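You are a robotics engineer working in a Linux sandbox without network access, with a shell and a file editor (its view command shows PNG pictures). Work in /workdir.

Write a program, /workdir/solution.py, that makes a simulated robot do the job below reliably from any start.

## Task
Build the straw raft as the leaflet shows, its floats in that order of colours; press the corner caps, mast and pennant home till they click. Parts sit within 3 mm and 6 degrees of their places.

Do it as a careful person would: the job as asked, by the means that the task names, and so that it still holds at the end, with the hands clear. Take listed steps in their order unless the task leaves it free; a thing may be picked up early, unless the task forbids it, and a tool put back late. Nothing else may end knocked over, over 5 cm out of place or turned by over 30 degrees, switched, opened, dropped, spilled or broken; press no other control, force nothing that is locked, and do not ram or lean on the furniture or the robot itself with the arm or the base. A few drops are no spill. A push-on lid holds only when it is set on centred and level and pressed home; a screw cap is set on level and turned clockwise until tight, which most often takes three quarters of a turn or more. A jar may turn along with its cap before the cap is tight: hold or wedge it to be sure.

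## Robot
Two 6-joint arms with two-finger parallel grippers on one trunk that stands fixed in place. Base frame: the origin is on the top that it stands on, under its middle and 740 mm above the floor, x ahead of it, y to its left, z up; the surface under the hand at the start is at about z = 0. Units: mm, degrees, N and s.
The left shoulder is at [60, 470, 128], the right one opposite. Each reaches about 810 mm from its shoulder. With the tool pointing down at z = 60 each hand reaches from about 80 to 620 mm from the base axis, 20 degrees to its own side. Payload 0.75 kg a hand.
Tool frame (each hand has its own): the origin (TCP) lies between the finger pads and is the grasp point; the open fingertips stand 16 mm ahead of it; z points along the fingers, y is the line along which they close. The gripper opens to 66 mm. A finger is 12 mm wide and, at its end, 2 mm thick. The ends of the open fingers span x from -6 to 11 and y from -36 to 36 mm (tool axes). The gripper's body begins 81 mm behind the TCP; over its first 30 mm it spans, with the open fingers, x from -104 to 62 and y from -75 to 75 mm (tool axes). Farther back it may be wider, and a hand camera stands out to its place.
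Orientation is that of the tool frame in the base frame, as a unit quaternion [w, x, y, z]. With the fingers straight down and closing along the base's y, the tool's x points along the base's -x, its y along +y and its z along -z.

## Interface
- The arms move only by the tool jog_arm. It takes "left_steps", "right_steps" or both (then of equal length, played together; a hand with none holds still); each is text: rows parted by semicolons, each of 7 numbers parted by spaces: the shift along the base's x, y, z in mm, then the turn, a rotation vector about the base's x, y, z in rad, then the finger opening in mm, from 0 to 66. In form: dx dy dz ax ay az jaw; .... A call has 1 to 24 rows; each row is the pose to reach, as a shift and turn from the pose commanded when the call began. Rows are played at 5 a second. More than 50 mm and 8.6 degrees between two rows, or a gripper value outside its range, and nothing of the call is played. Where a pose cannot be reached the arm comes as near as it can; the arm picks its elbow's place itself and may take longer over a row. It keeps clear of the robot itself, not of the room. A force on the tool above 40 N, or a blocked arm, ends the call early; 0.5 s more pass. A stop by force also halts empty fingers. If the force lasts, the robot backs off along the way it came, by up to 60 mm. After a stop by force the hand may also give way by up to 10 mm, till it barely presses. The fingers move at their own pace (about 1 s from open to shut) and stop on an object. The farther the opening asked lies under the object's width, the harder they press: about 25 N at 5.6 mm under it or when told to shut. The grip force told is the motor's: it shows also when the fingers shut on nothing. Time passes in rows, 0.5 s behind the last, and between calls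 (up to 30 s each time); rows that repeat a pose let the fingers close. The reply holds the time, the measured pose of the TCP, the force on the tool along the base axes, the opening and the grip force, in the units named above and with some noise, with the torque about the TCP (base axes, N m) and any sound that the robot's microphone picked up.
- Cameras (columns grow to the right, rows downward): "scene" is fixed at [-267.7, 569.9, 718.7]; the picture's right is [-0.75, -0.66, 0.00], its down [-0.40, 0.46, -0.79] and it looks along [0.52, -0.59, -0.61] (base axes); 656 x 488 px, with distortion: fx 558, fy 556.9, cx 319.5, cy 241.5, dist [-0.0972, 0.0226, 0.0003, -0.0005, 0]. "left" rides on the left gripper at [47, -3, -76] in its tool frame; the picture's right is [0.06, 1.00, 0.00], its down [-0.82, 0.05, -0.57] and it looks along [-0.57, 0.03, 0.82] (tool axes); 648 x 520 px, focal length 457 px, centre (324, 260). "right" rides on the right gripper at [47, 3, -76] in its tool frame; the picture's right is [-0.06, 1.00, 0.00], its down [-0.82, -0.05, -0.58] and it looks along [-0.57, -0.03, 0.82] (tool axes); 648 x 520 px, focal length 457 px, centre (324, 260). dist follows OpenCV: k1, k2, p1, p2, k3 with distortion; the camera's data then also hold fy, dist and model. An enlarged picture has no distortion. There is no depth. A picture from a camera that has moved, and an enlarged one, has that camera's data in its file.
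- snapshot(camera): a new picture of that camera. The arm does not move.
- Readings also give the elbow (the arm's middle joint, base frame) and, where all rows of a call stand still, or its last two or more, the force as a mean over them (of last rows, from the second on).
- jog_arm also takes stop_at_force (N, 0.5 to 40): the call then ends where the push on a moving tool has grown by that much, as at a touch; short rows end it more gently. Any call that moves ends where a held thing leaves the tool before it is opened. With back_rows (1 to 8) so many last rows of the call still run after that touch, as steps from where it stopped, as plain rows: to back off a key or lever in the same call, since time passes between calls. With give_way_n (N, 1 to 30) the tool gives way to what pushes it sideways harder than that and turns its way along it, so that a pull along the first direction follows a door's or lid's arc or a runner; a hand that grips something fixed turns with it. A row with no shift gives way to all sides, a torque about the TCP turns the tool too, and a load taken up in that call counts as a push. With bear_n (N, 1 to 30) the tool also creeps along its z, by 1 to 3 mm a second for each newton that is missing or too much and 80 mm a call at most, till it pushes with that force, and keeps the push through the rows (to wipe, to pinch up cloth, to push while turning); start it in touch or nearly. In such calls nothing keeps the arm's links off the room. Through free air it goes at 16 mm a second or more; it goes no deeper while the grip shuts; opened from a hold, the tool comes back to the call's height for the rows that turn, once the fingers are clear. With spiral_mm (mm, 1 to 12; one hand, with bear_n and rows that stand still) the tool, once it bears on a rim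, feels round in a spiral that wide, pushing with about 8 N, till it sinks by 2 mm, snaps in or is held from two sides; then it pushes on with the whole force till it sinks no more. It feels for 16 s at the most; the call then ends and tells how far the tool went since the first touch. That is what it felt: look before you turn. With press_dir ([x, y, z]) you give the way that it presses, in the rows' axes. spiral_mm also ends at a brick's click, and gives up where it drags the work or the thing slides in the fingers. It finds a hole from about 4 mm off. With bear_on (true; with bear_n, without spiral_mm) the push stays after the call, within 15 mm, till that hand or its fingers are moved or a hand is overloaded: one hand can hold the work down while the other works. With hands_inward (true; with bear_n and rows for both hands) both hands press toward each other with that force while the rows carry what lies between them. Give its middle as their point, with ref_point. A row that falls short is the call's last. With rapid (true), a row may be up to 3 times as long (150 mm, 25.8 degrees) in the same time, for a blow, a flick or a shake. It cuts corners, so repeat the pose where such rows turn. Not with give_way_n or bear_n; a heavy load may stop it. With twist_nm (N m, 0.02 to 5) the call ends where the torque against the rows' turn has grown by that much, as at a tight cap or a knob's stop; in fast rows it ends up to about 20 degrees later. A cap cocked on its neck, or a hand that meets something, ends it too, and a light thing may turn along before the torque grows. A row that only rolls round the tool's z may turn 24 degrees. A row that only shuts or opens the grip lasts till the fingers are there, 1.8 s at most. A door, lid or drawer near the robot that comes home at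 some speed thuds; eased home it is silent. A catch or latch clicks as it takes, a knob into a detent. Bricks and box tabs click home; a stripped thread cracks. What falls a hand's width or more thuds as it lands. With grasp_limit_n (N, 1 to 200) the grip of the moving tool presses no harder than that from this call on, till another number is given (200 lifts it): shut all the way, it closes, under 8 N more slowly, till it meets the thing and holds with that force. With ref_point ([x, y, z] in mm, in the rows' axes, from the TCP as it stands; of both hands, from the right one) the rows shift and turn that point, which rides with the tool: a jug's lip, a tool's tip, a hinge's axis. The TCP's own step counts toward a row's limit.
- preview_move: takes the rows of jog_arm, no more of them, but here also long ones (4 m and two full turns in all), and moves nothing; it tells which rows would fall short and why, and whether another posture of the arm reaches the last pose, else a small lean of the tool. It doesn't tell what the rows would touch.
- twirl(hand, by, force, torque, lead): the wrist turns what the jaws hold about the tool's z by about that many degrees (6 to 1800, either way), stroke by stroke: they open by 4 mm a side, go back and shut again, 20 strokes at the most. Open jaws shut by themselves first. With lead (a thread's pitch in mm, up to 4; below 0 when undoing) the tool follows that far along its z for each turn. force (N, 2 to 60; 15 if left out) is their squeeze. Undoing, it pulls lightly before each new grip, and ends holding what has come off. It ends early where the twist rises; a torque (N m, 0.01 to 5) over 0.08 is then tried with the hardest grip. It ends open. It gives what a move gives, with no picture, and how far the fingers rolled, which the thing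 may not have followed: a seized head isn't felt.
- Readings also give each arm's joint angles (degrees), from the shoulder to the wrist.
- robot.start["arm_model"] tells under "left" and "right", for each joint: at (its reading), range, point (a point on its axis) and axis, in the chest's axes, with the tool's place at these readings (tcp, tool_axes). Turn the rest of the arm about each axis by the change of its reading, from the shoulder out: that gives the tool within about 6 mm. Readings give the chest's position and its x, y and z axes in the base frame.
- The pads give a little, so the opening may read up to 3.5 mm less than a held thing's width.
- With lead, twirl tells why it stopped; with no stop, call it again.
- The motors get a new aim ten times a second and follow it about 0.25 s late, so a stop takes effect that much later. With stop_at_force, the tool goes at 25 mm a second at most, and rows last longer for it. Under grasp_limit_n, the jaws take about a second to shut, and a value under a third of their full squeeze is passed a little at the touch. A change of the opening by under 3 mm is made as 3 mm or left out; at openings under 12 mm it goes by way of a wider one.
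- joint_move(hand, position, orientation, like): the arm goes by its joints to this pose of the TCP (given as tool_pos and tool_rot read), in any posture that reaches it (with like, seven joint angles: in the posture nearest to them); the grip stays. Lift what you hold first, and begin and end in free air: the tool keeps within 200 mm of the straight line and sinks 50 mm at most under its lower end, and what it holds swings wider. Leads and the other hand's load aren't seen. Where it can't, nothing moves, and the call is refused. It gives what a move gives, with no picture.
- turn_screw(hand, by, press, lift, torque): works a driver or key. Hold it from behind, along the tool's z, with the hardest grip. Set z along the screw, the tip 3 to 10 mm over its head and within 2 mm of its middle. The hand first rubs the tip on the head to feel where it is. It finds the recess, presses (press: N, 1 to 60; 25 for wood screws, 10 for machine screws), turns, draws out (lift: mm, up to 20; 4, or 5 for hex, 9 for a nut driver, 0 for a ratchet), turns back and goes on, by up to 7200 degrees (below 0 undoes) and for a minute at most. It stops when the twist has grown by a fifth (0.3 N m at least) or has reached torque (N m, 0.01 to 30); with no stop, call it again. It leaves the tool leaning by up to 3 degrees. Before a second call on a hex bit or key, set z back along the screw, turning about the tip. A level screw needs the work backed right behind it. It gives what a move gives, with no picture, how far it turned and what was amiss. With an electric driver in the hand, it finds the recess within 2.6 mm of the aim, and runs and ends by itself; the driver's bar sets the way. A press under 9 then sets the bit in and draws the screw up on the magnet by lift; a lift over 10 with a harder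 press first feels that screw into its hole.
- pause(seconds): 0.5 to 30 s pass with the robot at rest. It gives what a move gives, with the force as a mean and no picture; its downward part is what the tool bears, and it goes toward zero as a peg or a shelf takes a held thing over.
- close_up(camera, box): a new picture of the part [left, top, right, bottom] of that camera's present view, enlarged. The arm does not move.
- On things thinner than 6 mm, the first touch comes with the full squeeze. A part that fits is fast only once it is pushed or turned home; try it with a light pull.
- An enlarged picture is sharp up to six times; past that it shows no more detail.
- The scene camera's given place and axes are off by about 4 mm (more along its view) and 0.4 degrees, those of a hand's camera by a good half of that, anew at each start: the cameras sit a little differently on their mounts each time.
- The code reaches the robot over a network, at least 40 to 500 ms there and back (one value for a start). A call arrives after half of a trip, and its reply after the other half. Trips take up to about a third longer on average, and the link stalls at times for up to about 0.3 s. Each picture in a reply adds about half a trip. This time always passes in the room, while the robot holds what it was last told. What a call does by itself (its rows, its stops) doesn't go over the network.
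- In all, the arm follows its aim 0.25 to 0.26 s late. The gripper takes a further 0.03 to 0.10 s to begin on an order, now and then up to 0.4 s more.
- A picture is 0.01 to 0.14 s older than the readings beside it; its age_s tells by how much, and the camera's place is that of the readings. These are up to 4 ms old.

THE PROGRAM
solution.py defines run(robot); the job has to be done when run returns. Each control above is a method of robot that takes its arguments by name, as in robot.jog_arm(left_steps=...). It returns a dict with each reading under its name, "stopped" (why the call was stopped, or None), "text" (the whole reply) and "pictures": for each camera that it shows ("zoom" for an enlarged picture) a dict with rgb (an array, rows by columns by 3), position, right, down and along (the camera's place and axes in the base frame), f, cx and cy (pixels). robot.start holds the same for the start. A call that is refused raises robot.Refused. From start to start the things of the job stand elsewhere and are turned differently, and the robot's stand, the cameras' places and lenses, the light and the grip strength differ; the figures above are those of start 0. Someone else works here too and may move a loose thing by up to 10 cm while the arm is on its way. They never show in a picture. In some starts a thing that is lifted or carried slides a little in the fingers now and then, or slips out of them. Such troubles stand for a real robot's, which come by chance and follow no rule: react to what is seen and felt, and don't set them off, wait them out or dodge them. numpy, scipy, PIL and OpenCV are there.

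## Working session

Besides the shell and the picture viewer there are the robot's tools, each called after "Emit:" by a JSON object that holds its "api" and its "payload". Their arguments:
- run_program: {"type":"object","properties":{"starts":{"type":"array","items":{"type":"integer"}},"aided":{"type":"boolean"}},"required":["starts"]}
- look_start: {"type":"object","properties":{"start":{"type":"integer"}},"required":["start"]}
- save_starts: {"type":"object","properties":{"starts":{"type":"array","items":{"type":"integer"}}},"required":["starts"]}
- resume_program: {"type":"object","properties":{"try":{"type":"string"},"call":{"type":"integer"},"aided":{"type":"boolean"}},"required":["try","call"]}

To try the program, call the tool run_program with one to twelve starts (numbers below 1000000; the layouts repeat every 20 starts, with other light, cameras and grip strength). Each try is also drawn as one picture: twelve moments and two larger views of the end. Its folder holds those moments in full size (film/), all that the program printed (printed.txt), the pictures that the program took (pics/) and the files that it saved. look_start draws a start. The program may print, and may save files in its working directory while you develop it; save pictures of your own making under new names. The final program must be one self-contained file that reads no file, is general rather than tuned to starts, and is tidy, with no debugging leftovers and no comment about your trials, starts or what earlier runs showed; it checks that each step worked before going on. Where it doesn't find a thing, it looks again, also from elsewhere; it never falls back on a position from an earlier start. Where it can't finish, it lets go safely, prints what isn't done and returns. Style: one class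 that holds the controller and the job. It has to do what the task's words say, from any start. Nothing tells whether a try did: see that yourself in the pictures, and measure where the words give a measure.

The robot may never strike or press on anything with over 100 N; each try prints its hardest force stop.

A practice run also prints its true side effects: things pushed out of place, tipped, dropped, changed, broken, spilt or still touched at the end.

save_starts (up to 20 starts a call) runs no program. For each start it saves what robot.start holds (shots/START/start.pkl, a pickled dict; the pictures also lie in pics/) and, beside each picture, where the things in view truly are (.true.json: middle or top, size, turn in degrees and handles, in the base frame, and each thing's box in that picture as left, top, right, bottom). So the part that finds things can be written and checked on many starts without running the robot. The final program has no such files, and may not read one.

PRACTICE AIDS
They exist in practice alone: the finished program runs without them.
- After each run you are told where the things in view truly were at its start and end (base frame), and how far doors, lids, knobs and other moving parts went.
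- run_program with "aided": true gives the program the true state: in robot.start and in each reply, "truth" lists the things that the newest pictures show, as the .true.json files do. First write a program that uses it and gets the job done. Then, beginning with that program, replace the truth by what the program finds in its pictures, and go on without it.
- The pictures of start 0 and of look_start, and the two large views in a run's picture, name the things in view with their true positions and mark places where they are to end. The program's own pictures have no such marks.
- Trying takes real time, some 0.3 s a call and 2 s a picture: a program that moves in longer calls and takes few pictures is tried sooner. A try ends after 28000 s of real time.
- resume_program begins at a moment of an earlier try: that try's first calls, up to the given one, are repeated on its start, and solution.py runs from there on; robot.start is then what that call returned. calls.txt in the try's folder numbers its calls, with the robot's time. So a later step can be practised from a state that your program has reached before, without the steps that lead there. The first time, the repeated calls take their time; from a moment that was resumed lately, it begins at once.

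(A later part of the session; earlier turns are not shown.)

```bash
cd /workdir && cat src/d_arm.py; sed -n 1,330p src/e_job.py
```

```text
# ---------------------------------------------------------------- the arms and the room they have

SHOULDERS = {"left": (60, 470, 128), "right": (60, -470, 128)}
JOINT_AXES = (2, 1, 1, 0, 1, 0)
JOINT_RANGE = np.array([(-150, -95, 32, -110, 12, -168), (150, 66, 172, 110, 121, 168)])
FRICTION = np.array([0.2, 0.85, 0.3, 0.02, 0.02, 0.02])     # how far a joint's command leads it while it moves
TURNABOUT = np.array([0.04, 0.35, 0.1, 0.05, 0.05, 0.05])   # the least move that is worth reversing a joint for
STIFFNESS = np.array([1.0, 4.0, 5.5, 2.7, 2.7, 2.7])        # N m per degree
OPEN = 66.0

FINGER = block([(x, y, FINGERTIP) for x in (-1.7, 8.3) for y in (-0.1, 1.46)]
               + [(x, y, -30) for x in (-17.9, 17.4) for y in (4.4, 21.4)], 1.5)
FINGER_ROOT = shape(box((-27, 33), (4.5, 27), (-81, -29.5)).solids)
PALM = shape([box(*span).solids[0] for span in (
    ((-35, 35), (-75, 75), (-111, -81)), ((35, 62), (-20, 20), (-100, -81)),
    ((-122, -35), (-32, 32), (-155, -95)), ((-38, 38), (-38, 38), (-215, -111)))])
ARM_BASE, UPPER_ARM, FOREARM = (shape(box(*span, 50).solids) for span in (
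    ((-130, 65), (-65, 65), (-128, 25)), ((-30, 75), (-35, 35), (0, 330)), ((-20, 300), (-35, 35), (-28, 28))))
TRUNK = shape(turned([(55, 0), (55, 600)], 50).solids)
FINGER_POINTS, ROOT_POINTS, PALM_POINTS = skin(FINGER, 4), skin(FINGER_ROOT, 12), skin(PALM, 12)
COARSE_POINTS = [skin(part, 30) for part in (FINGER, PALM, UPPER_ARM, FOREARM)]
MIRROR = np.diag([1.0, -1, 1, 1])
FINGERS = {1: (FINGER, FINGER_ROOT), -1: (block(carry(MIRROR, FINGER.solids[0].corners), 1.5), moved(MIRROR, FINGER_ROOT))}

CELL, CORNER, CELLS = 2.0, np.array([-140.0, -660.0]), np.array([470, 660])


def mount_of(name):
    """A hand camera's drawn pose in its tool's frame."""
    side = 1 if name == "left" else -1
    along = unit((-0.5738, 0.0349 * side, 0.8182))
    down = unit(np.cross(along, (0.0604 * side, 0.9982, 0)))
    return pose(np.c_[np.cross(down, along), down, along], (47, -2.85 * side, -75.9))


def links(q):
    """The frames of the six joints and of the tool, seen from the shoulder."""
    q = np.moveaxis(np.asarray(q, float), -1, 0)
    frames = [about(2, q[0])]
    for link in (about(1, q[1]), at(60, 0, 300) @ about(1, q[2] - 90), about(0, q[3]),
                 at(300, 0, 0) @ about(1, q[4]), about(0, q[5]), at(200, 0, 0) @ about(1, 90)):
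        frames.append(frames[-1] @ link)
    return frames


def joints_for(tools):
    """The joint angles for tool poses seen from the shoulder; out of reach, the elbow comes out straight."""
    x, y, z = np.moveaxis(tools[..., :3, 3] - 200 * tools[..., :3, 2], -1, 0)
    upper, bend, span = np.hypot(300, 60), np.arctan2(60, 300), np.sqrt(x * x + y * y + z * z)
    inner = np.arccos(np.clip((upper ** 2 + span ** 2 - 300 ** 2) / (2 * upper * span), -1, 1))
    elbow = np.arccos(np.clip((span ** 2 - upper ** 2 - 300 ** 2) / (2 * upper * 300), -1, 1))
    arm = np.degrees([np.arctan2(y, x), np.arctan2(np.hypot(x, y), z) - inner - bend, elbow + bend])
    wrist = about(1, 90 - arm[1] - arm[2]) @ about(2, -arm[0]) @ tools @ about(1, -90)
    hand = np.degrees([np.arctan2(wrist[..., 1, 0], -wrist[..., 2, 0]), np.arccos(np.clip(wrist[..., 0, 0], -1, 1)),
                       np.arctan2(wrist[..., 0, 1], wrist[..., 0, 2])])
    return np.moveaxis(np.concatenate([arm, hand]), 0, -1)


def within(q, beyond):
    return np.all((q > JOINT_RANGE[0] - beyond) & (q < JOINT_RANGE[1] + beyond))


def strain(q):
    """How awkward each posture is; infinite beyond the joints' range."""
    spare = np.minimum((q - JOINT_RANGE[0]) / (20, 8, 45, 30, 25, 15), (JOINT_RANGE[1] - q) / (20, 8, 20, 30, 15, 15))
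    cost = (np.maximum(1 - spare, 0) ** 2).sum(-1) * 3
    return np.where(spare.min(-1) > 0, cost + (q[..., 3] / 70) ** 2 + (q[..., 5] / 170) ** 2, np.inf)


def paired(points, jaw):
    """Points of one finger, as those of both at that opening, or at each of many."""
    points = points + np.multiply.outer(jaw, [(0, 0.5, 0)])
    return np.concatenate([points, points * (1, -1, 1)], axis=-2)


def cells(points):
    index = np.clip((points[..., :2] - CORNER) / CELL + 0.5, 0, CELLS - 1).astype(int)
    return index[..., 0], index[..., 1]


def relief(shapes):
    """A map of the height of the shapes (with their poses) over the table."""
    top = np.zeros(CELLS, np.float32)
    for part, T in shapes:
        for s in part.solids:
            corners = carry(T, s.corners)
            (i0, i1), (j0, j1) = cells(np.array([corners.min(0) - CELL, corners.max(0) + 2 * CELL]))
            normals = s.planes[:, :3] @ T[:3, :3].T
            room = normals @ T[:3, 3] - s.planes[:, 3] + np.hypot(*normals[:, :2].T)
            room = room - np.outer(CORNER[0] + CELL * np.arange(i0, i1), normals[:, 0])[:, None]
            room = room - np.outer(CORNER[1] + CELL * np.arange(j0, j1), normals[:, 1])
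            rise = np.where(np.abs(normals[:, 2]) < 1e-3, 1e-3, normals[:, 2])
            upper, lower = (room / rise)[..., rise > 0].min(-1), (room / rise)[..., rise < 0].max(-1)
            top[i0:i1, j0:j1] = np.maximum(top[i0:i1, j0:j1], np.where(upper >= lower, upper, 0))
    return top


def widened(top, margin):
    return cv2.dilate(top, cv2.getStructuringElement(cv2.MORPH_ELLIPSE, (2 * int(margin / CELL) + 1,) * 2))


def headroom(top, points):
    """How far the lowest of each set of points stays above the map."""
    return (points[..., 2] - top[cells(points)]).min(-1)
# ---------------------------------------------------------------- the controller and the job

WOBBLE = doubt_of(0.25, 0.04)       # what the arm's model leaves unexplained, anew in each posture
TINY = doubt_of(0.02, 0.005)
SHOVED = doubt_of((2, 2, 0.05), (0.03, 0.03, 1))    # how far the raft may slide as a part goes in
HARDEST = 33                        # the force reading at which a press ends
BACK_OFF = 55                       # from a grip to the pose where the hand looks at it
HOVER = 36                          # from where a fit begins up to where the part is measured
TALLEST = 170                       # a hand that searches keeps above this
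ASTRAY, ASKEW = 2.4, 3.8            # how far from its seat a part may seem to be
REGRIP = 9                          # the cost of putting a part down on its way
SEARCH_SPOTS = [(-130, -260), (-100, 240), (-230, -60), (30, -260), (-230, 130), (-250, -270), (60, 170),
                (-80, -400), (60, -80), (-250, 290), (80, -380), (-340, -160), (-330, 100), (20, 350)]


class RaftBuilder:
    """The estimate of the scene, the control of both arms, and the job. Troubles are raised as RuntimeError."""

    def __init__(self, robot):
        self.robot, self.dice = robot, np.random.default_rng(0)
        self.nodes, self.doubt = [], np.zeros((0, 0))
        self.arms = [self.new_arm(name) for name in SHOULDERS]
        names = ["frame", "board", "leaflet"] + [seat.name for seats in STEPS for seat in seats]
        self.things = [self.new_node(name=name, kind=KINDS[name], free=KINDS[name].free, known=False, sure=False,
                                     seat=None, width=0.0, tries=0, clicked=False, pushed=0) for name in names]
        self.frame, self.board, self.leaflet, *self.parts = self.things
        self.fitting = None
        self.note(robot.start)

    # ------------------------------------------------------------ the estimate
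    # Each node has a pose in its parent's frame and six rows in one covariance matrix.

    def new_node(self, place=np.eye(4), parent=None, doubt=TINY, free=np.eye(6), **more):
        slot = slice(len(self.doubt), len(self.doubt) + 6)
        self.doubt = block_diag(self.doubt, doubt)
        self.nodes.append(Record(slot=slot, pose=place, parent=parent, rates=np.eye(6), free=free, **more))
        return self.nodes[-1]

    def new_arm(self, name):
        base = self.new_node(at(*SHOULDERS[name]), None, doubt_of(7, 0.6))
        chain = self.new_node(parent=base, doubt=np.eye(6) * 2.5 ** 2)
        tool = self.new_node(parent=chain, doubt=WOBBLE)
        camera = self.new_node(mount_of(name), tool, doubt_of(2.5, 0.3))
        return Record(name=name, base=base, chain=chain, tool=tool, camera=camera, readings=np.zeros(6),
                      offsets=np.zeros(6), slack=np.zeros(6), jaw=OPEN, held=None, wood=None)

    def note(self, reply):
        """Takes in the readings of a reply."""
        if self.fitting and any(sound in str(reply.get("heard")) for sound in ("snap", "click")):
            self.fitting.clicked = True
        for arm in self.arms:
            w, *xyz = reply[f"{arm.name}_tool_rot"]
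            shift = np.subtract(reply[f"{arm.name}_tool_pos"], SHOULDERS[arm.name])
            before, arm.readings = arm.readings, joints_for(pose(Rotation.from_quat([*xyz, w]).as_matrix(), shift))
            arm.width, arm.force = reply[f"{arm.name}_gripper_width"], np.array(reply[f"{arm.name}_force"])
            kept, slot = np.exp(-np.abs(arm.readings - before).max() / 15), arm.tool.slot
            arm.tool.pose = step(kept * unstep(arm.tool.pose))
            self.doubt[slot] *= kept
            self.doubt[:, slot] *= kept
            self.doubt[slot, slot] += (1 - kept ** 2) * WOBBLE
            self.refresh(arm)
        return reply

    def refresh(self, arm):
        arm.q = arm.readings + arm.offsets
        *joints, arm.chain.pose = links(arm.q)
        arm.chain.rates = np.radians([adjoint(inv(arm.chain.pose) @ joint)[:, 3 + axis]
                                      for joint, axis in zip(joints, JOINT_AXES)]).T

    def where(self, node):
        return np.eye(4) if node is None else self.where(node.parent) @ node.pose

    def rates_of(self, node):
        """How a node's pose in the room changes with each entry of the estimate."""
        if node is None:
            return np.zeros((6, len(self.doubt)))
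        rates = adjoint(inv(node.pose)) @ self.rates_of(node.parent)
        rates[:, node.slot] += node.rates
        return rates

    def between(self, origin, node):
        """A node's pose as seen from another, and its rates."""
        T = inv(self.where(origin)) @ self.where(node)
        return T, node.free @ (self.rates_of(node) - adjoint(inv(T)) @ self.rates_of(origin))

    def doubt_between(self, origin, node):
        rates = self.between(origin, node)[1]
        return rates @ self.doubt @ rates.T + TINY

    def absorb(self, origin, node, T, info):
        """Moves the estimate so that the node lies at T from the origin, and shrinks the doubt by that information."""
        rates = self.between(origin, node)[1]
        spread, seen = self.doubt @ rates.T, self.doubt_between(origin, node)
        for _ in range(2):
            change = spread @ np.linalg.solve(seen, unstep(inv(self.between(origin, node)[0]) @ T))
            for other in self.nodes:
                other.pose = other.pose @ step(change[other.slot])
            for arm in self.arms:
                arm.offsets = arm.offsets + change[arm.chain.slot]
                self.refresh(arm)
        self.doubt -= spread @ np.linalg.solve(np.eye(6) + info @ seen, info) @ spread.T
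        self.doubt = (self.doubt + self.doubt.T) / 2

    def put(self, thing, T, doubt, parent=None):
        """Begins a thing's estimate anew."""
        thing.pose, thing.parent, thing.known = T, parent, True
        self.doubt[thing.slot] = self.doubt[:, thing.slot] = 0
        self.loosen(thing, doubt)

    def attach(self, thing, parent):
        """From now on the thing goes where that parent goes."""
        T, rates = self.between(parent, thing)
        spread = rates @ self.doubt
        self.doubt[thing.slot], self.doubt[:, thing.slot] = spread, spread.T
        self.doubt[thing.slot, thing.slot] = spread @ rates.T
        thing.pose, thing.parent = T, parent

    def loosen(self, thing, doubt):
        self.doubt[thing.slot, thing.slot] += thing.free @ doubt @ thing.free

    def other(self, arm):
        return self.arms[arm is self.arms[0]]

    def holder(self, thing):
        return next((arm for arm in self.arms if arm.held is thing), None)

    # ------------------------------------------------------------ seeing

    def fingers(self, arm, width):
        """The fingers' shapes with their poses in the tool's frame."""
        return [(part, at(0, side * width / 2, 0)) for side, parts in FINGERS.items() for part in parts]

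    def limbs(self, arm):
        joints, tool = [arm.base.pose @ joint for joint in links(arm.q)], self.where(arm.tool)
        return [(ARM_BASE, arm.base.pose), (UPPER_ARM, joints[1]), (FOREARM, joints[3]), (PALM, tool),
                *[(part, tool @ T) for part, T in self.fingers(arm, arm.width)]]

    def hiders(self, camera, but=(), arms=None):
        """All that may stand in a camera's way."""
        shapes = [(t.kind.body, self.where(t), t.name == "cap") for t in self.things if t.known and t not in but]
        shapes += [(part, T, True) for arm in arms or self.arms for part, T in self.limbs(arm)]
        return [(part, inv(camera) @ T, black) for part, T, black in shapes + [(TRUNK, np.eye(4), True)]]

    def view_of(self, arm, picture):
        rgb = cv2.GaussianBlur(picture["rgb"].astype(np.float32), (0, 0), 0.6)
        view = Record(arm=arm, rgb=rgb, size=np.array(rgb.shape[1::-1]), f=picture["f"], zoom=1.0,
                      centre=np.array([picture["cx"], picture["cy"]]) - 0.5, wood=arm.wood)
        if self.board.known:
            camera = self.where(arm.camera)
            spots = carry(inv(camera) @ self.where(self.board), BOARD_SPOTS)
            spots = spots[in_picture(view, spots)]
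            spots = spots[~hidden(self.hiders(camera), spots)]
            if len(spots) > 25:
                view.wood = arm.wood = np.median(read(rgb, project(view, spots)), axis=0)
        if view.wood is None:
            view.wood = wood_of(rgb)
        return view

    def look(self, arm):
        return self.view_of(arm, self.robot.snapshot(camera=arm.name)["pictures"][arm.name])

    def look_closely(self, wide, point, radius):
        """An enlarged picture of the room round a point of the wide one, in the same light."""
        seen = carry(inv(self.where(wide.arm.camera)), point)
        half = wide.size * min(max(radius * wide.f / seen[2] / wide.size[1], 0.1), 0.5)
        middle = np.clip(project(wide, seen), half, wide.size - half)
        left, top, right, bottom = (int(edge) for edge in (*(middle - half), *(middle + half)))
        reply = self.robot.close_up(camera=wide.arm.name, box=[left, top, right, bottom])
        picture = reply["pictures"]["zoom"]
        rgb = cv2.GaussianBlur(picture["rgb"].astype(np.float32), (0, 0), 1.0)
        gain = np.median(rgb, axis=(0, 1)) / np.maximum(np.median(wide.rgb[top:bottom, left:right], axis=(0, 1)), 1)
        return Record(arm=wide.arm, rgb=rgb, size=np.array(rgb.shape[1::-1]), f=picture["f"], wood=wide.wood * gain,
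                      centre=np.array([picture["cx"], picture["cy"]]) - 0.5, zoom=picture["f"] / wide.f)

    def track(self, view, thing, doubts=(TINY,), match=None):
        """Measures a thing near its estimate, adding each doubt in turn till it fits.
        True if it is there, False if it should show and doesn't, None if too little of it can show."""
        camera, verdict = view.arm.camera, None
        hiders = self.hiders(self.where(camera), [thing])
        for doubt in doubts:
            fit = fit_edges(view, thing.kind, self.between(camera, thing)[0],
                            self.doubt_between(camera, thing) + doubt, hiders)
            if fit is None:
                break
            if fit.match > (match or thing.kind.match):
                self.loosen(thing, doubt)
                self.absorb(camera, thing, fit.pose, fit.info * thing.kind.trust)
                return True
            verdict = False
        return verdict

    def swap_ends(self, view, thing):
        """Swaps a thing's ends in the estimate if the picture fits it better so. True if it did."""
        kind, camera = thing.kind, view.arm.camera
        if kind.flip is None:
            return False
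        T, hiders = self.between(camera, thing)[0], self.hiders(self.where(camera), [thing])
        fits = [fit_edges(view, kind, T @ turn, doubt_of(0.3, 0.5), hiders) for turn in (np.eye(4), kind.flip)]
        now, swapped = (fit.worth + darker_pit(view, kind, fit.pose, hiders) if fit else 0 for fit in fits)
        if swapped > now + 0.02:
            doubt = doubt_at(self.doubt_between(thing.parent, thing), kind.flip) + doubt_of(1, 1)
            self.put(thing, thing.pose @ kind.flip, doubt, thing.parent)
        return swapped > now + 0.02

    def ground(self, thing):
        """A map of what that thing may lie on."""
        if thing is self.frame:
            return np.full(CELLS, BOARD_TOP, np.float32)
        raft = [(t.kind.body, self.where(t)) for t in self.things if t.seat or t is self.frame]
        return relief([(self.board.kind.floor, self.where(self.board))] + raft)

    def find(self, view, thing):
        """Looks in the whole picture for a thing of that kind besides the known ones: its pose, doubt and fit."""
        kind, camera, ground = thing.kind, self.where(view.arm.camera), self.ground(thing)
        hiders = self.hiders(camera, [thing])
        alike = [t.kind.body for t in self.things if t.kind.colour == kind.colour or t is self.leaflet]
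        like = likeness(view, view.rgb, kind.colour)
        if kind.colour == "white":
            like *= board_in(view)
        like[silhouette(view, [h for h in hiders if h[2] or any(h[0] is body for body in alike)])] = 0.3
        mask = cv2.morphologyEx((like > 0.5).astype(np.uint8), cv2.MORPH_CLOSE, np.ones((5, 5)))
        _, labels, stats, middles = cv2.connectedComponentsWithStats(mask)
        for label in 1 + np.argsort(-stats[1:, 4])[:12]:
            ray = camera[:3, :3] @ sight_lines(view, middles[[label]])[0]
            area = stats[label, 4] * (camera[2, 3] / max(-ray[2], 0.05) / view.f) ** 2
            if 0.1 < area / kind.area < 6:
                found = self.explain(view, thing, like, np.argwhere(labels == label)[:, ::-1], ground, hiders)
                if found:
                    return found
        return None

    def explain(self, view, thing, like, blob, ground, hiders):
        """The way of resting that explains a blob of pixels best; None if none does, or if too much is hidden."""
        kind, camera, options = thing.kind, self.where(view.arm.camera), []
        for number, rest in enumerate(kind.rests):
            first, cover = guess_pose(view, kind, rest, camera, like, blob, ground, self.dice)
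            middle = at(*carry(first, kind.centre))
            for turn in kind.turns if cover > 0.5 else ():
                T = middle @ about(2, turn) @ inv(middle) @ first
                probes = carry(inv(camera) @ T, kind.probes)
                if np.mean(in_picture(view, probes) & ~hidden([h for h in hiders if h[2]], probes)) < kind.shown:
                    if number == 0:
                        return None
                    continue
                doubt = doubt_of(12, 3) if thing is self.frame else resting_doubt(kind, T, ground)
                fit = fit_edges(view, kind, inv(camera) @ T, doubt, hiders)
                if fit and fit.match > kind.match + 0.15:
                    worth = fit.worth + 0.5 * explained(view, blob, carry(fit.pose, kind.probes)) + 0.03 * (number == 0)
                    options.append(Record(pose=T, doubt=doubt, fit=fit, worth=worth))
            if options and options[-1].fit.match > 0.85 and view.zoom == 1:
                break
        return max(options, key=lambda option: option.worth, default=None)

    def discover(self, view, thing):
        """Finds a part in the picture and takes it into the estimate. How a cap lies is told from close up."""
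        found = self.find(view, thing)
        if found and thing.name == "cap":
            view = self.look_closely(view, carry(found.pose, thing.kind.centre), 22)
            found = self.find(view, thing)
        if not found:
            return False
        self.put(thing, found.pose, found.doubt)
        thing.known = self.refit(view, thing, found.fit.pose)
        if thing.known:
            self.swap_ends(view, thing)
        thing.sure, thing.eye = False, self.where(view.arm.camera)[:3, 3]
        return thing.known

    def refit(self, view, thing, start):
        """Measures a thing that was found at that pose in the camera's frame."""
        camera = view.arm.camera
        fit = fit_edges(view, thing.kind, self.between(camera, thing)[0], self.doubt_between(camera, thing),
                        self.hiders(self.where(camera), [thing]), start)
        if fit is None or fit.match < thing.kind.match:
            return False
        self.absorb(camera, thing, fit.pose, fit.info)
        return True

    def find_frame(self, view):
        """Finds the frame anywhere in the picture, be it new, or moved, or seen by an arm that is still far off."""
        found, was_known = self.find(view, self.frame), self.frame.known
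        if not found:
            return False
        twin = HALF_TURNS[int(found.pose[:3, 0] @ self.frame.pose[:3, 0] < 0)]
        if not was_known:
            self.put(self.frame, found.pose @ twin, doubt_of((30, 30, 0.05), (0.02, 0.02, 5)))
        seen = self.refit(view, self.frame, found.fit.pose @ twin)
        self.frame.known = seen or was_known
        return seen

    def confirm(self, view, thing):
        """Measures a loose part. It is lost if it doesn't show, and sure once it shows from a second side."""
        middle = carry(self.where(thing), thing.kind.centre)
        second = not thing.sure and angle(self.where(view.arm.camera)[:3, 3] - middle, thing.eye - middle) > thing.kind.aside
        seen = self.track(view, thing, (TINY, doubt_of(3, 4)))
        if seen and second and thing.name == "cap":
            view = self.look_closely(view, middle, 22)
            seen = self.track(view, thing, (doubt_of(0.7, 1),), match=0.7)
        if seen and second:
            thing.sure = not self.swap_ends(view, thing)
        thing.known = seen is not False

    def scan(self, view):
        """Measures all that the picture shows, and finds what is missing."""
        for thing in self.things:
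            if thing.known and (thing.seat or thing not in self.parts):
                self.track(view, thing)
            elif thing.known and not self.holder(thing):
                self.confirm(view, thing)
        absent = set()
        for thing in self.parts:
            if not thing.known and thing.name not in absent and not self.discover(view, thing):
                absent.add(thing.name)

    # ------------------------------------------------------------ moving

    def posture(self, arm, tools):
        return joints_for(inv(arm.base.pose) @ tools @ inv(arm.tool.pose))

    def tools(self, arm, q):
        return arm.base.pose @ links(q)[-1] @ arm.tool.pose

    def jog(self, arm, rows, **options):
        text = "; ".join(" ".join(f"{number:.5f}" for number in (*row, arm.jaw)) for row in rows)
        try:
            reply = self.note(self.robot.jog_arm(**{f"{arm.name}_steps": text}, **options))
        except self.robot.Refused as refusal:
            raise RuntimeError(f"a move was refused: {refusal}") from refusal
        if arm.held and arm.width < arm.held.width - 5:
            lost, arm.held = arm.held, None
```

```bash
cd /workdir && sed -n 331,700p src/e_job.py
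```

```text
            self.attach(lost, None)
            lost.known = False
            raise RuntimeError(f"the {lost.name} slipped out of the {arm.name} hand")
        if reply["stopped"]:
            arm.slack = np.zeros(6)
            raise RuntimeError(f"the {arm.name} arm was stopped: {reply['stopped']}")
        return reply

    def play(self, arm, path, rest=0, pace=40):
        """Moves through these postures. Each joint's command leads it by its friction, the way it is to go."""
        last, aims = arm.readings, [arm.readings + arm.slack * FRICTION]
        for goal in np.array(path) - arm.offsets:
            change, last = goal - last, goal
            arm.slack = np.where(np.abs(change) > TURNABOUT, np.sign(change),
                                 np.clip(arm.slack + change / FRICTION, -1, 1))
            aim = goal + arm.slack * FRICTION
            strides = np.abs(steps_between(links(np.linspace(aims[-1], aim, 9))[-1]))
            count = 8 * max(np.linalg.norm(strides[:, :3], axis=1).max() / pace,
                            np.linalg.norm(strides[:, 3:], axis=1).max() / np.radians(7.5))
            aims += list(np.linspace(aims[-1], aim, int(count) + 2)[1:])
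        poses = links(aims + aims[-1:] * rest)[-1]
        for first in range(0, len(poses) - 1, 22):
            self.jog(arm, np.vstack([steps_between(np.array([poses[first], T])) for T in poses[first + 1:first + 23]]))

    def line(self, arm, start, goal, spacing=20):
        """The postures along a straight way of the tool, after its start."""
        count = int(np.linalg.norm(goal[:3, 3] - start[:3, 3]) / spacing) + 1
        turn = unstep(inv(start) @ goal)[3:]
        return [self.posture(arm, pose(start[:3, :3], start[:3, 3] + part * (goal - start)[:3, 3])
                             @ step(np.r_[0, 0, 0, part * turn])) for part in np.arange(1, count + 1) / count]

    def shift(self, arm, by, rest=0, spacing=12):
        """Moves the tool straight, as far as the arm reaches."""
        now = self.where(arm.tool)
        path = [q for q in self.line(arm, now, at(*by) @ now, spacing) if q[2] > 22]
        if path:
            self.play(arm, path, rest)

    def set_jaw(self, arm, opening, rows=2, **options):
        arm.jaw = opening
        self.jog(arm, np.zeros((rows, 6)), **options)

    def ease(self, arm, goal, way, short, points, stride=2.5, free=True):
        """Brings the tool along a way to stand that far short of the goal, steering the given points of it by its
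        readings. Plain shifts in short steps keep the joints' friction steady, so it turns only if it has to and is
        free to. It ends early where it is held up. Gives how far it is from the goal, along the way and across."""
        lag, start_force = 0.0, arm.force @ way
        left, across, skew = self.offset(arm, goal, way, points)
        for _ in range(40):
            if free and left - short > 25:
                start_force = arm.force @ way
            if left < short + 0.8 or lag > 11 or lag > 2 and arm.force @ way - start_force > 12:
                break
            advance, astray = min(max(stride, 0.4 * (left - short - 10)), 25), np.linalg.norm(across)
            if free and left - short > 6 and (skew > 0.9 or left - short > 12 and (skew > 0.6 or astray > 3)):
                advance = max(advance, 4)
                self.play(arm, [self.posture(arm, at(*way * (left - advance)) @ goal)])
            else:
                advance *= 0.5 if free and astray > 2 else 1
                self.nudge(arm, -way * advance - across * (0.75 if free else 0.4) * min(1, 2.5 / (astray + 0.01)))
            before, (left, across, skew) = left, self.offset(arm, goal, way, points)
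            lag = max(lag + advance - max(before - left, 0) * 2, 0)
        return left, np.linalg.norm(across) + skew

    def nudge(self, arm, by):
        """A plain shift of the tool, with a lead for the waist's friction where that turns about."""
        tool, before = self.where(arm.tool), arm.q
        sideways = np.cross(UP, tool[:3, 3] - arm.base.pose[:3, 3])
        wish, waist = by @ unit(sideways), arm.slack[0]
        if abs(wish) < 0.25:
            by = by - wish * unit(sideways)
        else:
            by = by + 0.6 * (np.sign(wish) - waist) * np.radians(FRICTION[0]) * sideways
            waist = np.sign(wish)
        asked = self.posture(arm, at(*by) @ tool) - before
        self.jog(arm, [np.r_[by, 0, 0, 0]])
        gone = arm.q - before
        arm.slack = np.where(np.abs(gone) > 0.2, np.sign(gone), np.clip(arm.slack + asked / FRICTION, -1, 1))
        arm.slack[0] = np.sign(gone[0]) if abs(gone[0]) > 0.2 else waist

    def offset(self, arm, goal, way, points):
        """How far these points of the tool are from their goal along the way, their shift across it, and their skew."""
        tool = self.where(arm.tool)
        off = carry(tool, points) - carry(goal, points)
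        across = off - np.outer(off @ way, way)
        lean = max(angle(tool[:3, axis], goal[:3, axis]) for axis in range(3))
        return off.mean(0) @ way, across.mean(0), max(np.linalg.norm(across - across.mean(0), axis=1).max(), lean - 0.7)

    def heights(self, but=None):
        """A map of all that stands in the room, but for what is held."""
        shapes = [(t.kind.body, self.where(t)) for t in self.things if t.known and t is not but and not self.holder(t)]
        return relief(shapes + [(TRUNK, np.eye(4))] + [(ARM_BASE, arm.base.pose) for arm in self.arms])

    def hand_points(self, arm):
        load = [carry(arm.held.pose, arm.held.kind.cloud)] if arm.held else []
        return np.vstack([paired(np.vstack([FINGER_POINTS[::4], ROOT_POINTS]), arm.held.width if arm.held else OPEN),
                          PALM_POINTS, *load])

    def arm_points(self, arm, q):
        """A few points all over an arm in that posture, with what it holds."""
        joints, (finger, palm, upper, fore) = arm.base.pose @ np.array(links(q)), COARSE_POINTS
        load = [carry(arm.held.pose, arm.held.kind.cloud[::6])] if arm.held else []
        hand = np.vstack([paired(finger, arm.width), paired(ROOT_POINTS[::6], arm.width), palm, *load])
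        return np.vstack([carry(joints[-1], hand), carry(joints[1], upper), carry(joints[3], fore)])

    def gap(self, arm, q, others):
        return cdist(self.arm_points(arm, q), others).min()

    def route(self, arm, goal, floor=0, margin=14):
        """Postures that lead to the goal clear of everything: straight up, across, and straight down."""
        top, hand = np.maximum(widened(self.heights(), margin), floor), self.hand_points(arm)
        others = self.arm_points(self.other(arm), self.other(arm).q)
        least = min(30, self.gap(arm, arm.q, others) - 2)

        def apart(postures):
            return all(within(q, 6) and self.gap(arm, q, others) > least for q in postures)

        def free(a, b):
            postures = np.linspace(a, b, int(np.abs(b - a).max() / 1.5) + 2)
            return headroom(top, carry(self.tools(arm, postures), hand)).min() > 12 and apart(postures[1::2])

        def ways_up(q):
            tool = self.tools(arm, q)
            straight = [[q] + (self.line(arm, tool, at(0, 0, rise) @ tool, 30) if rise else [])
                        for rise in (0, 15, 30, 50, 80, 120, 170, 230)]
            swung = [[q] + [q - (0, 2 * n + 2, 0, 0, -n - 1, 0) for n in range(count)] for count in (3, 5, 8, 12)]
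            straight, swung = ([way for way in ways if apart(way[1:]) and free(way[-1], way[-1])]
                               for ways in (straight, swung))
            return straight + (swung if len(straight) < 3 else [])

        pairs = sorted(product(ways_up(arm.q), ways_up(goal)), key=lambda pair: len(pair[0]) + len(pair[1]))
        if not apart([goal]):
            return None
        for attempt in range(len(pairs) + 150 if pairs else 0):
            up, down = pairs[attempt % len(pairs)]
            corners = [up[-1], down[-1]]
            if attempt >= len(pairs):
                spread = np.array([25, 20, 20, 20, 25, 30]) * (0.3 + attempt / 120)
                corners.insert(1, self.dice.normal((up[-1] + down[-1]) / 2 - (0, 0.6 * spread[1], 0, 0, 0, 0), spread))
            if all(free(a, b) for a, b in zip(corners, corners[1:])):
                return up[1:] + corners[len(up) == 1:] + down[::-1][len(down) == 1:]
        return self.route(arm, goal, floor, margin - 6) if margin > 6 else None

    def travel(self, arm, tool, floor=0):
        """Takes the tool to that pose, first clearing the other arm away if it has to."""
        goal = self.posture(arm, tool)
        if not np.isfinite(strain(goal)):
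            raise RuntimeError(f"the {arm.name} arm does not reach the place")
        path = self.route(arm, goal, floor)
        if path is None:
            self.park(self.other(arm))
            path = self.route(arm, goal, floor)
        if path is None:
            raise RuntimeError(f"the {arm.name} arm has no free way")
        self.follow(arm, path)

    def follow(self, arm, path):
        arm.jaw = arm.jaw if arm.held else OPEN
        self.play(arm, path, rest=2)

    def park(self, arm, floor=0):
        side = np.sign(SHOULDERS[arm.name][1])
        for place in ((230, 400 * side, 250), (300, 330 * side, 260)):
            path = self.route(arm, self.posture(arm, at(*place) @ about(2, -60 * side) @ about(1, 150)), floor)
            if path:
                return self.follow(arm, path)
        raise RuntimeError(f"the {arm.name} arm cannot get out of the way")

    def station(self, arm, point, marks, distances, turns=range(-60, 61, 20), floor=0, keep_off=(), but=()):
        """Takes a hand's camera to where it sees these sets of marks best, aimed at the point and clear of the other
        arm's coming postures. False if there is no such place."""
        other, mount = self.other(arm), arm.camera.pose
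        towards = heading(point - arm.base.pose[:3, 3])
        aim = mount[:3, 3] + np.outer(distances, mount[:3, :3] @ unit((0, -0.16, 1)))
        tools = np.array([at(*point) @ about(2, towards + turn) @ about(1, 180 - lean) @ at(*-spot)
                          for turn, lean, spot in product(turns, (-12, 3, 18, 33, 48), aim)] + [self.where(arm.tool)])
        postures, top = self.posture(arm, tools), np.maximum(widened(self.heights(), 24), floor)
        usable = np.isfinite(strain(postures)) & (headroom(top, carry(tools, self.hand_points(arm))) > 16)
        others = np.vstack([self.arm_points(other, q) for q in (other.q, *keep_off)])
        hiders = self.hiders(np.eye(4), but, [other])
        own = [(part, inv(mount) @ T, True) for part, T in self.fingers(arm, OPEN)]
        worth = np.zeros(len(tools))
        for n in np.flatnonzero(usable):
            if self.gap(arm, postures[n], others) > 40:
                back = inv(tools[n] @ mount)
                in_way = own + [(part, back @ T, black) for part, T, black in hiders]
                seen = [carry(back, points) for points in marks]
                shares = [np.mean(in_picture(WIDE, points, 15) & ~hidden(in_way, points)) for points in seen]
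                near = carry(back, point)
                steep = 0.6 - 0.4 * unit(point - inv(back)[:3, 3])[2]
                worth[n] = np.prod(shares) * steep / np.linalg.norm(near) ** 0.7 / (1 + 0.08 * strain(postures[n]))
        if worth[-1] > 0.85 * worth.max() and len(turns) > 3 and arm.jaw == OPEN:
            return True
        for n in np.argsort(-worth[:-1])[:4]:
            path = worth[n] > 0 and self.route(arm, postures[n], floor)
            if path:
                self.follow(arm, path)
                return True
        return False

    def survey(self, arm, spot, distance=390, turns=(-25, 0, 25)):
        """A picture from high above a spot on the table, or None."""
        marks = [carry(at(*spot[:2], 10), np.vstack([spokes(12) * 60, spokes(20) * 130]))]
        everything = self.things
        for last_try in (False, True):
            if self.station(arm, np.r_[spot[:2], 10], marks, (distance, distance + 50), turns, TALLEST, but=everything):
                return self.look(arm)
            if not last_try:
                self.park(self.other(arm), TALLEST)
        return None

    # ------------------------------------------------------------ choosing grips

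    def margins(self, thing):
        """Maps of the room without that thing, with ever smaller margins, for the fingers and for the hand's body."""
        top = self.heights(thing)
        return [(widened(top, finger), widened(top, body) + body) for finger, body in ((6, 14), (2, 8), (0, 4))]

    def grip_costs(self, arm, T, twins, grips, openings, rise, maps=None):
        """The cost of each grip (columns) on each twin (rows) of a thing at T: it has to be within reach there,
        lifted by the rise and backed off, and, if maps are given, clear of everything with the jaws that far open."""
        tools = T @ twins[:, None] @ grips
        lean = np.degrees(np.arccos(np.clip(-tools[..., 2, 2], -1, 1)))
        cost = (lean / 35) ** 2 + (tools[..., 2, 1] / 0.15) ** 2 + np.where(lean > 75, np.inf, 0)
        poses = (tools, at(0, 0, rise) @ tools, tools @ at(0, 0, -BACK_OFF))
        postures = np.array([self.posture(arm, poses) for poses in poses])
        cost = cost + strain(postures).mean(0) + np.where(np.ptp(postures, axis=0).max(-1) > 70, np.inf, 0)
        cost[cost > 30] = np.inf
        if maps:
            reached = np.isfinite(cost)
            tools, openings = tools[reached], np.broadcast_to(openings, cost.shape)[reached]
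            near, backed = paired(FINGER_POINTS, openings), tools @ at(0, 0, -BACK_OFF)
            fingers = np.hstack([carry(tools, np.hstack([near, near[:, ::2] - UP * 18, near[:, ::2] - UP * 36])),
                                 carry(backed, paired(FINGER_POINTS[::3], OPEN))])
            body = np.hstack([carry(tools, paired(ROOT_POINTS, openings)), carry(backed, paired(ROOT_POINTS, OPEN)),
                              carry(tools, PALM_POINTS), carry(backed, PALM_POINTS)])
            clear = [(headroom(fine, fingers) > 0.3) & (headroom(rough, body) > 0) for fine, rough in maps]
            cost[reached] += np.select(clear, (0, 1.5, 14), np.inf)
        return cost

    def taking_costs(self, thing, T, maps=None, knacks=KNACKS[:1]):
        """The cost of taking a thing that lies at T, by arm, knack, twin and grip."""
        kind = thing.kind
        return np.array([[self.grip_costs(arm, T, kind.twins, kind.grips @ knack.skew, kind.widths + knack.gap, 40, maps)
                          + kind.costs + knack.cost for knack in knacks] for arm in self.arms])

    def leaving_costs(self, thing, T, rise, maps=None, as_held=True):
        """The cost of leaving a thing at T, by arm, twin and grip; a held thing has but the one grip."""
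        kind, held = thing.kind, as_held and self.holder(thing)
        grips, widths = (inv(thing.pose)[None], thing.width) if held else (kind.grips, kind.widths)
        return np.array([self.grip_costs(arm, at(0, 0, 2) @ T, kind.twins, grips, widths + 8, rise, maps)
                         for arm in self.arms])

    def seating_costs(self, thing, seat, maps=None, as_held=True):
        return self.leaving_costs(thing, self.seat_pose(seat), seat.entry + HOVER, maps, as_held)

    def best_twin(self, arm, thing, T, rise):
        """Of the like turns of a held thing at T, the one that suits the arm best."""
        clear, reached = (self.leaving_costs(thing, T, rise, maps)[self.arms.index(arm)]
                          for maps in (self.margins(thing), None))
        return thing.kind.twins[np.minimum(clear, reached + 50).argmin()]

    def resting_places(self, thing):
        """Poses at which a thing could be put down on level ground, with room round it."""
        kind, top, places = thing.kind, self.heights(thing), []
        for margin in (26, 12):
            high, low = widened(top, margin), -widened(-top, 8)
            for _ in range(1500):
                T = (at(self.dice.uniform(120, 430), self.dice.uniform(-230, 230), 0)
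                     @ about(2, self.dice.uniform(0, 360)) @ kind.rests[self.dice.choice(kind.lays)])
                spots = cells(carry(T, kind.probes))
                level = high[spots].max()
                if level < BOARD_TOP + 1 and level - low[spots].min() < 1:
                    places.append(at(0, 0, level) @ T)
            if len(places) > 60:
                break
        return places[:250]

    def plan(self, thing, seat, direct=True):
        """The next move of a thing: the arm, the grip (a tool pose in the thing's frame) with its width and knack,
        and where to put it down if it is not to go straight to its seat."""
        kind, maps, holder = thing.kind, self.margins(thing), self.holder(thing)
        give = self.seating_costs(thing, seat, maps).min(1) + (0 if direct else np.inf)
        if holder:
            takes = np.reshape([0 if arm is holder else np.inf for arm in self.arms], (2, 1, 1, 1))
        else:
            takes = self.taking_costs(thing, self.where(thing), maps)
            if (takes.min((1, 2)) + give).min() > REGRIP:
                takes = self.taking_costs(thing, self.where(thing), maps, KNACKS)
        take = takes.min((1, 2))
        best, via = take + give, None
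        if best.min() > REGRIP + 3:
            last = self.seating_costs(thing, seat, maps, as_held=False).min(1)

            def by_way_of(place, maps=None):
                again = self.taking_costs(thing, place, maps).min((1, 2)) + last
                return take + self.leaving_costs(thing, place, 40, maps).min(1) + min(again.min(), 60) + REGRIP

            for place in sorted(self.resting_places(thing), key=lambda place: by_way_of(place).min())[:8]:
                cost = np.minimum(by_way_of(place, maps), by_way_of(place) + (100 if holder else np.inf))
                if cost.min() < best.min():
                    best, via = cost, place
        if not np.isfinite(best.min()):
            thing.known = bool(holder)
            raise RuntimeError(f"no grip takes the {thing.name} to its place")
        side, number = np.unravel_index(best.argmin(), best.shape)
        knack, twin = np.unravel_index(takes[side, ..., number].argmin(), takes.shape[1:3])
        return Record(arm=self.arms[side], grip=kind.twins[twin] @ kind.grips[number], width=kind.widths[number],
                      knack=KNACKS[knack], via=via)

    def choose(self, seats):
        """The loose part for the first of these seats, such that all of them are served best."""
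        seats = [seat for seat in seats if seat.name == seats[0].name]
        things = [thing for thing in self.parts if thing.name == seats[0].name and not thing.seat]
        if len(things) == 1:
            return things[0]
        costs = np.zeros((len(seats), len(things)))
        for n, thing in enumerate(things):
            maps = self.margins(thing)
            take = self.taking_costs(thing, self.where(thing), maps).min((1, 2))
            for m, seat in enumerate(seats):
                give = self.seating_costs(thing, seat).min(1)
                costs[m, n] = min((take + give).min(), min(take.min(), 40) + REGRIP + 6)
        return things[linear_sum_assignment(costs)[1][0]]

    # ------------------------------------------------------------ handling

    def carriers(self, seat):
        return [thing for thing in self.things if thing.name == seat.on and (thing.seat or thing is self.frame)]

    def seat_pose(self, seat):
        poses = np.array([self.where(thing) for thing in self.carriers(seat)])
        up = unit(poses[:, :3, 2].mean(0))
        left = unit(np.cross(up, self.where(self.frame)[:3, 0]))
        return pose(np.c_[np.cross(left, up), left, up], carry(poses, [seat.point]).mean((0, 1))) @ about(2, seat.turn)

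    def nearest_twin(self, thing, seat):
        off, twins = inv(self.seat_pose(seat)) @ self.where(thing), thing.kind.twins
        return twins[(twins * off)[:, :3, :3].sum((1, 2)).argmax()]

    def misfit(self, thing, seat):
        """How far a thing is from a seat: the shift in the seat's axes, and the angle."""
        off, twin = inv(self.seat_pose(seat)) @ self.where(thing), self.nearest_twin(thing, seat)
        axes = range(3) if thing.kind.spin is None else [thing.kind.spin]
        return off[:3, 3], max(angle(off[:3, axis], twin[:3, axis]) for axis in axes)

    def has_begun(self, thing, seat):
        """Whether a part has begun to go into its seat."""
        off = inv(self.seat_pose(seat)) @ self.where(thing)
        return np.hypot(*off[:2, 3]) < 5 and off[2, 3] < seat.entry - 3 and angle(off[:3, 2], UP) < 12

    def approach(self, arm, thing, grip, opening):
        """Looks at a thing from close by and brings the tool to a pose on it. True if it got there."""
        kind = thing.kind
        for _ in range(3):
            planned = self.where(thing)
            self.clear_for(arm, planned @ grip)
            self.travel(arm, planned @ grip @ at(0, 0, -BACK_OFF))
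            view = self.look(arm)
            if not self.track(view, thing, (doubt_of(0.8, 0.8), doubt_of(4, 6))):
                thing.known = False
                raise RuntimeError(f"the {thing.name} is no longer where it was")
            if opening and self.swap_ends(view, thing):
                raise RuntimeError(f"the {thing.name} lies the other way round")
            if np.abs(carry(self.where(thing), kind.probes) - carry(planned, kind.probes)).max() < 10:
                break
        goal, arm.jaw = self.where(thing) @ grip, opening
        left, miss = self.ease(arm, goal, -goal[:3, 2], 0, PAD_POINTS)
        return left < 3.5 and miss < 3.5
```

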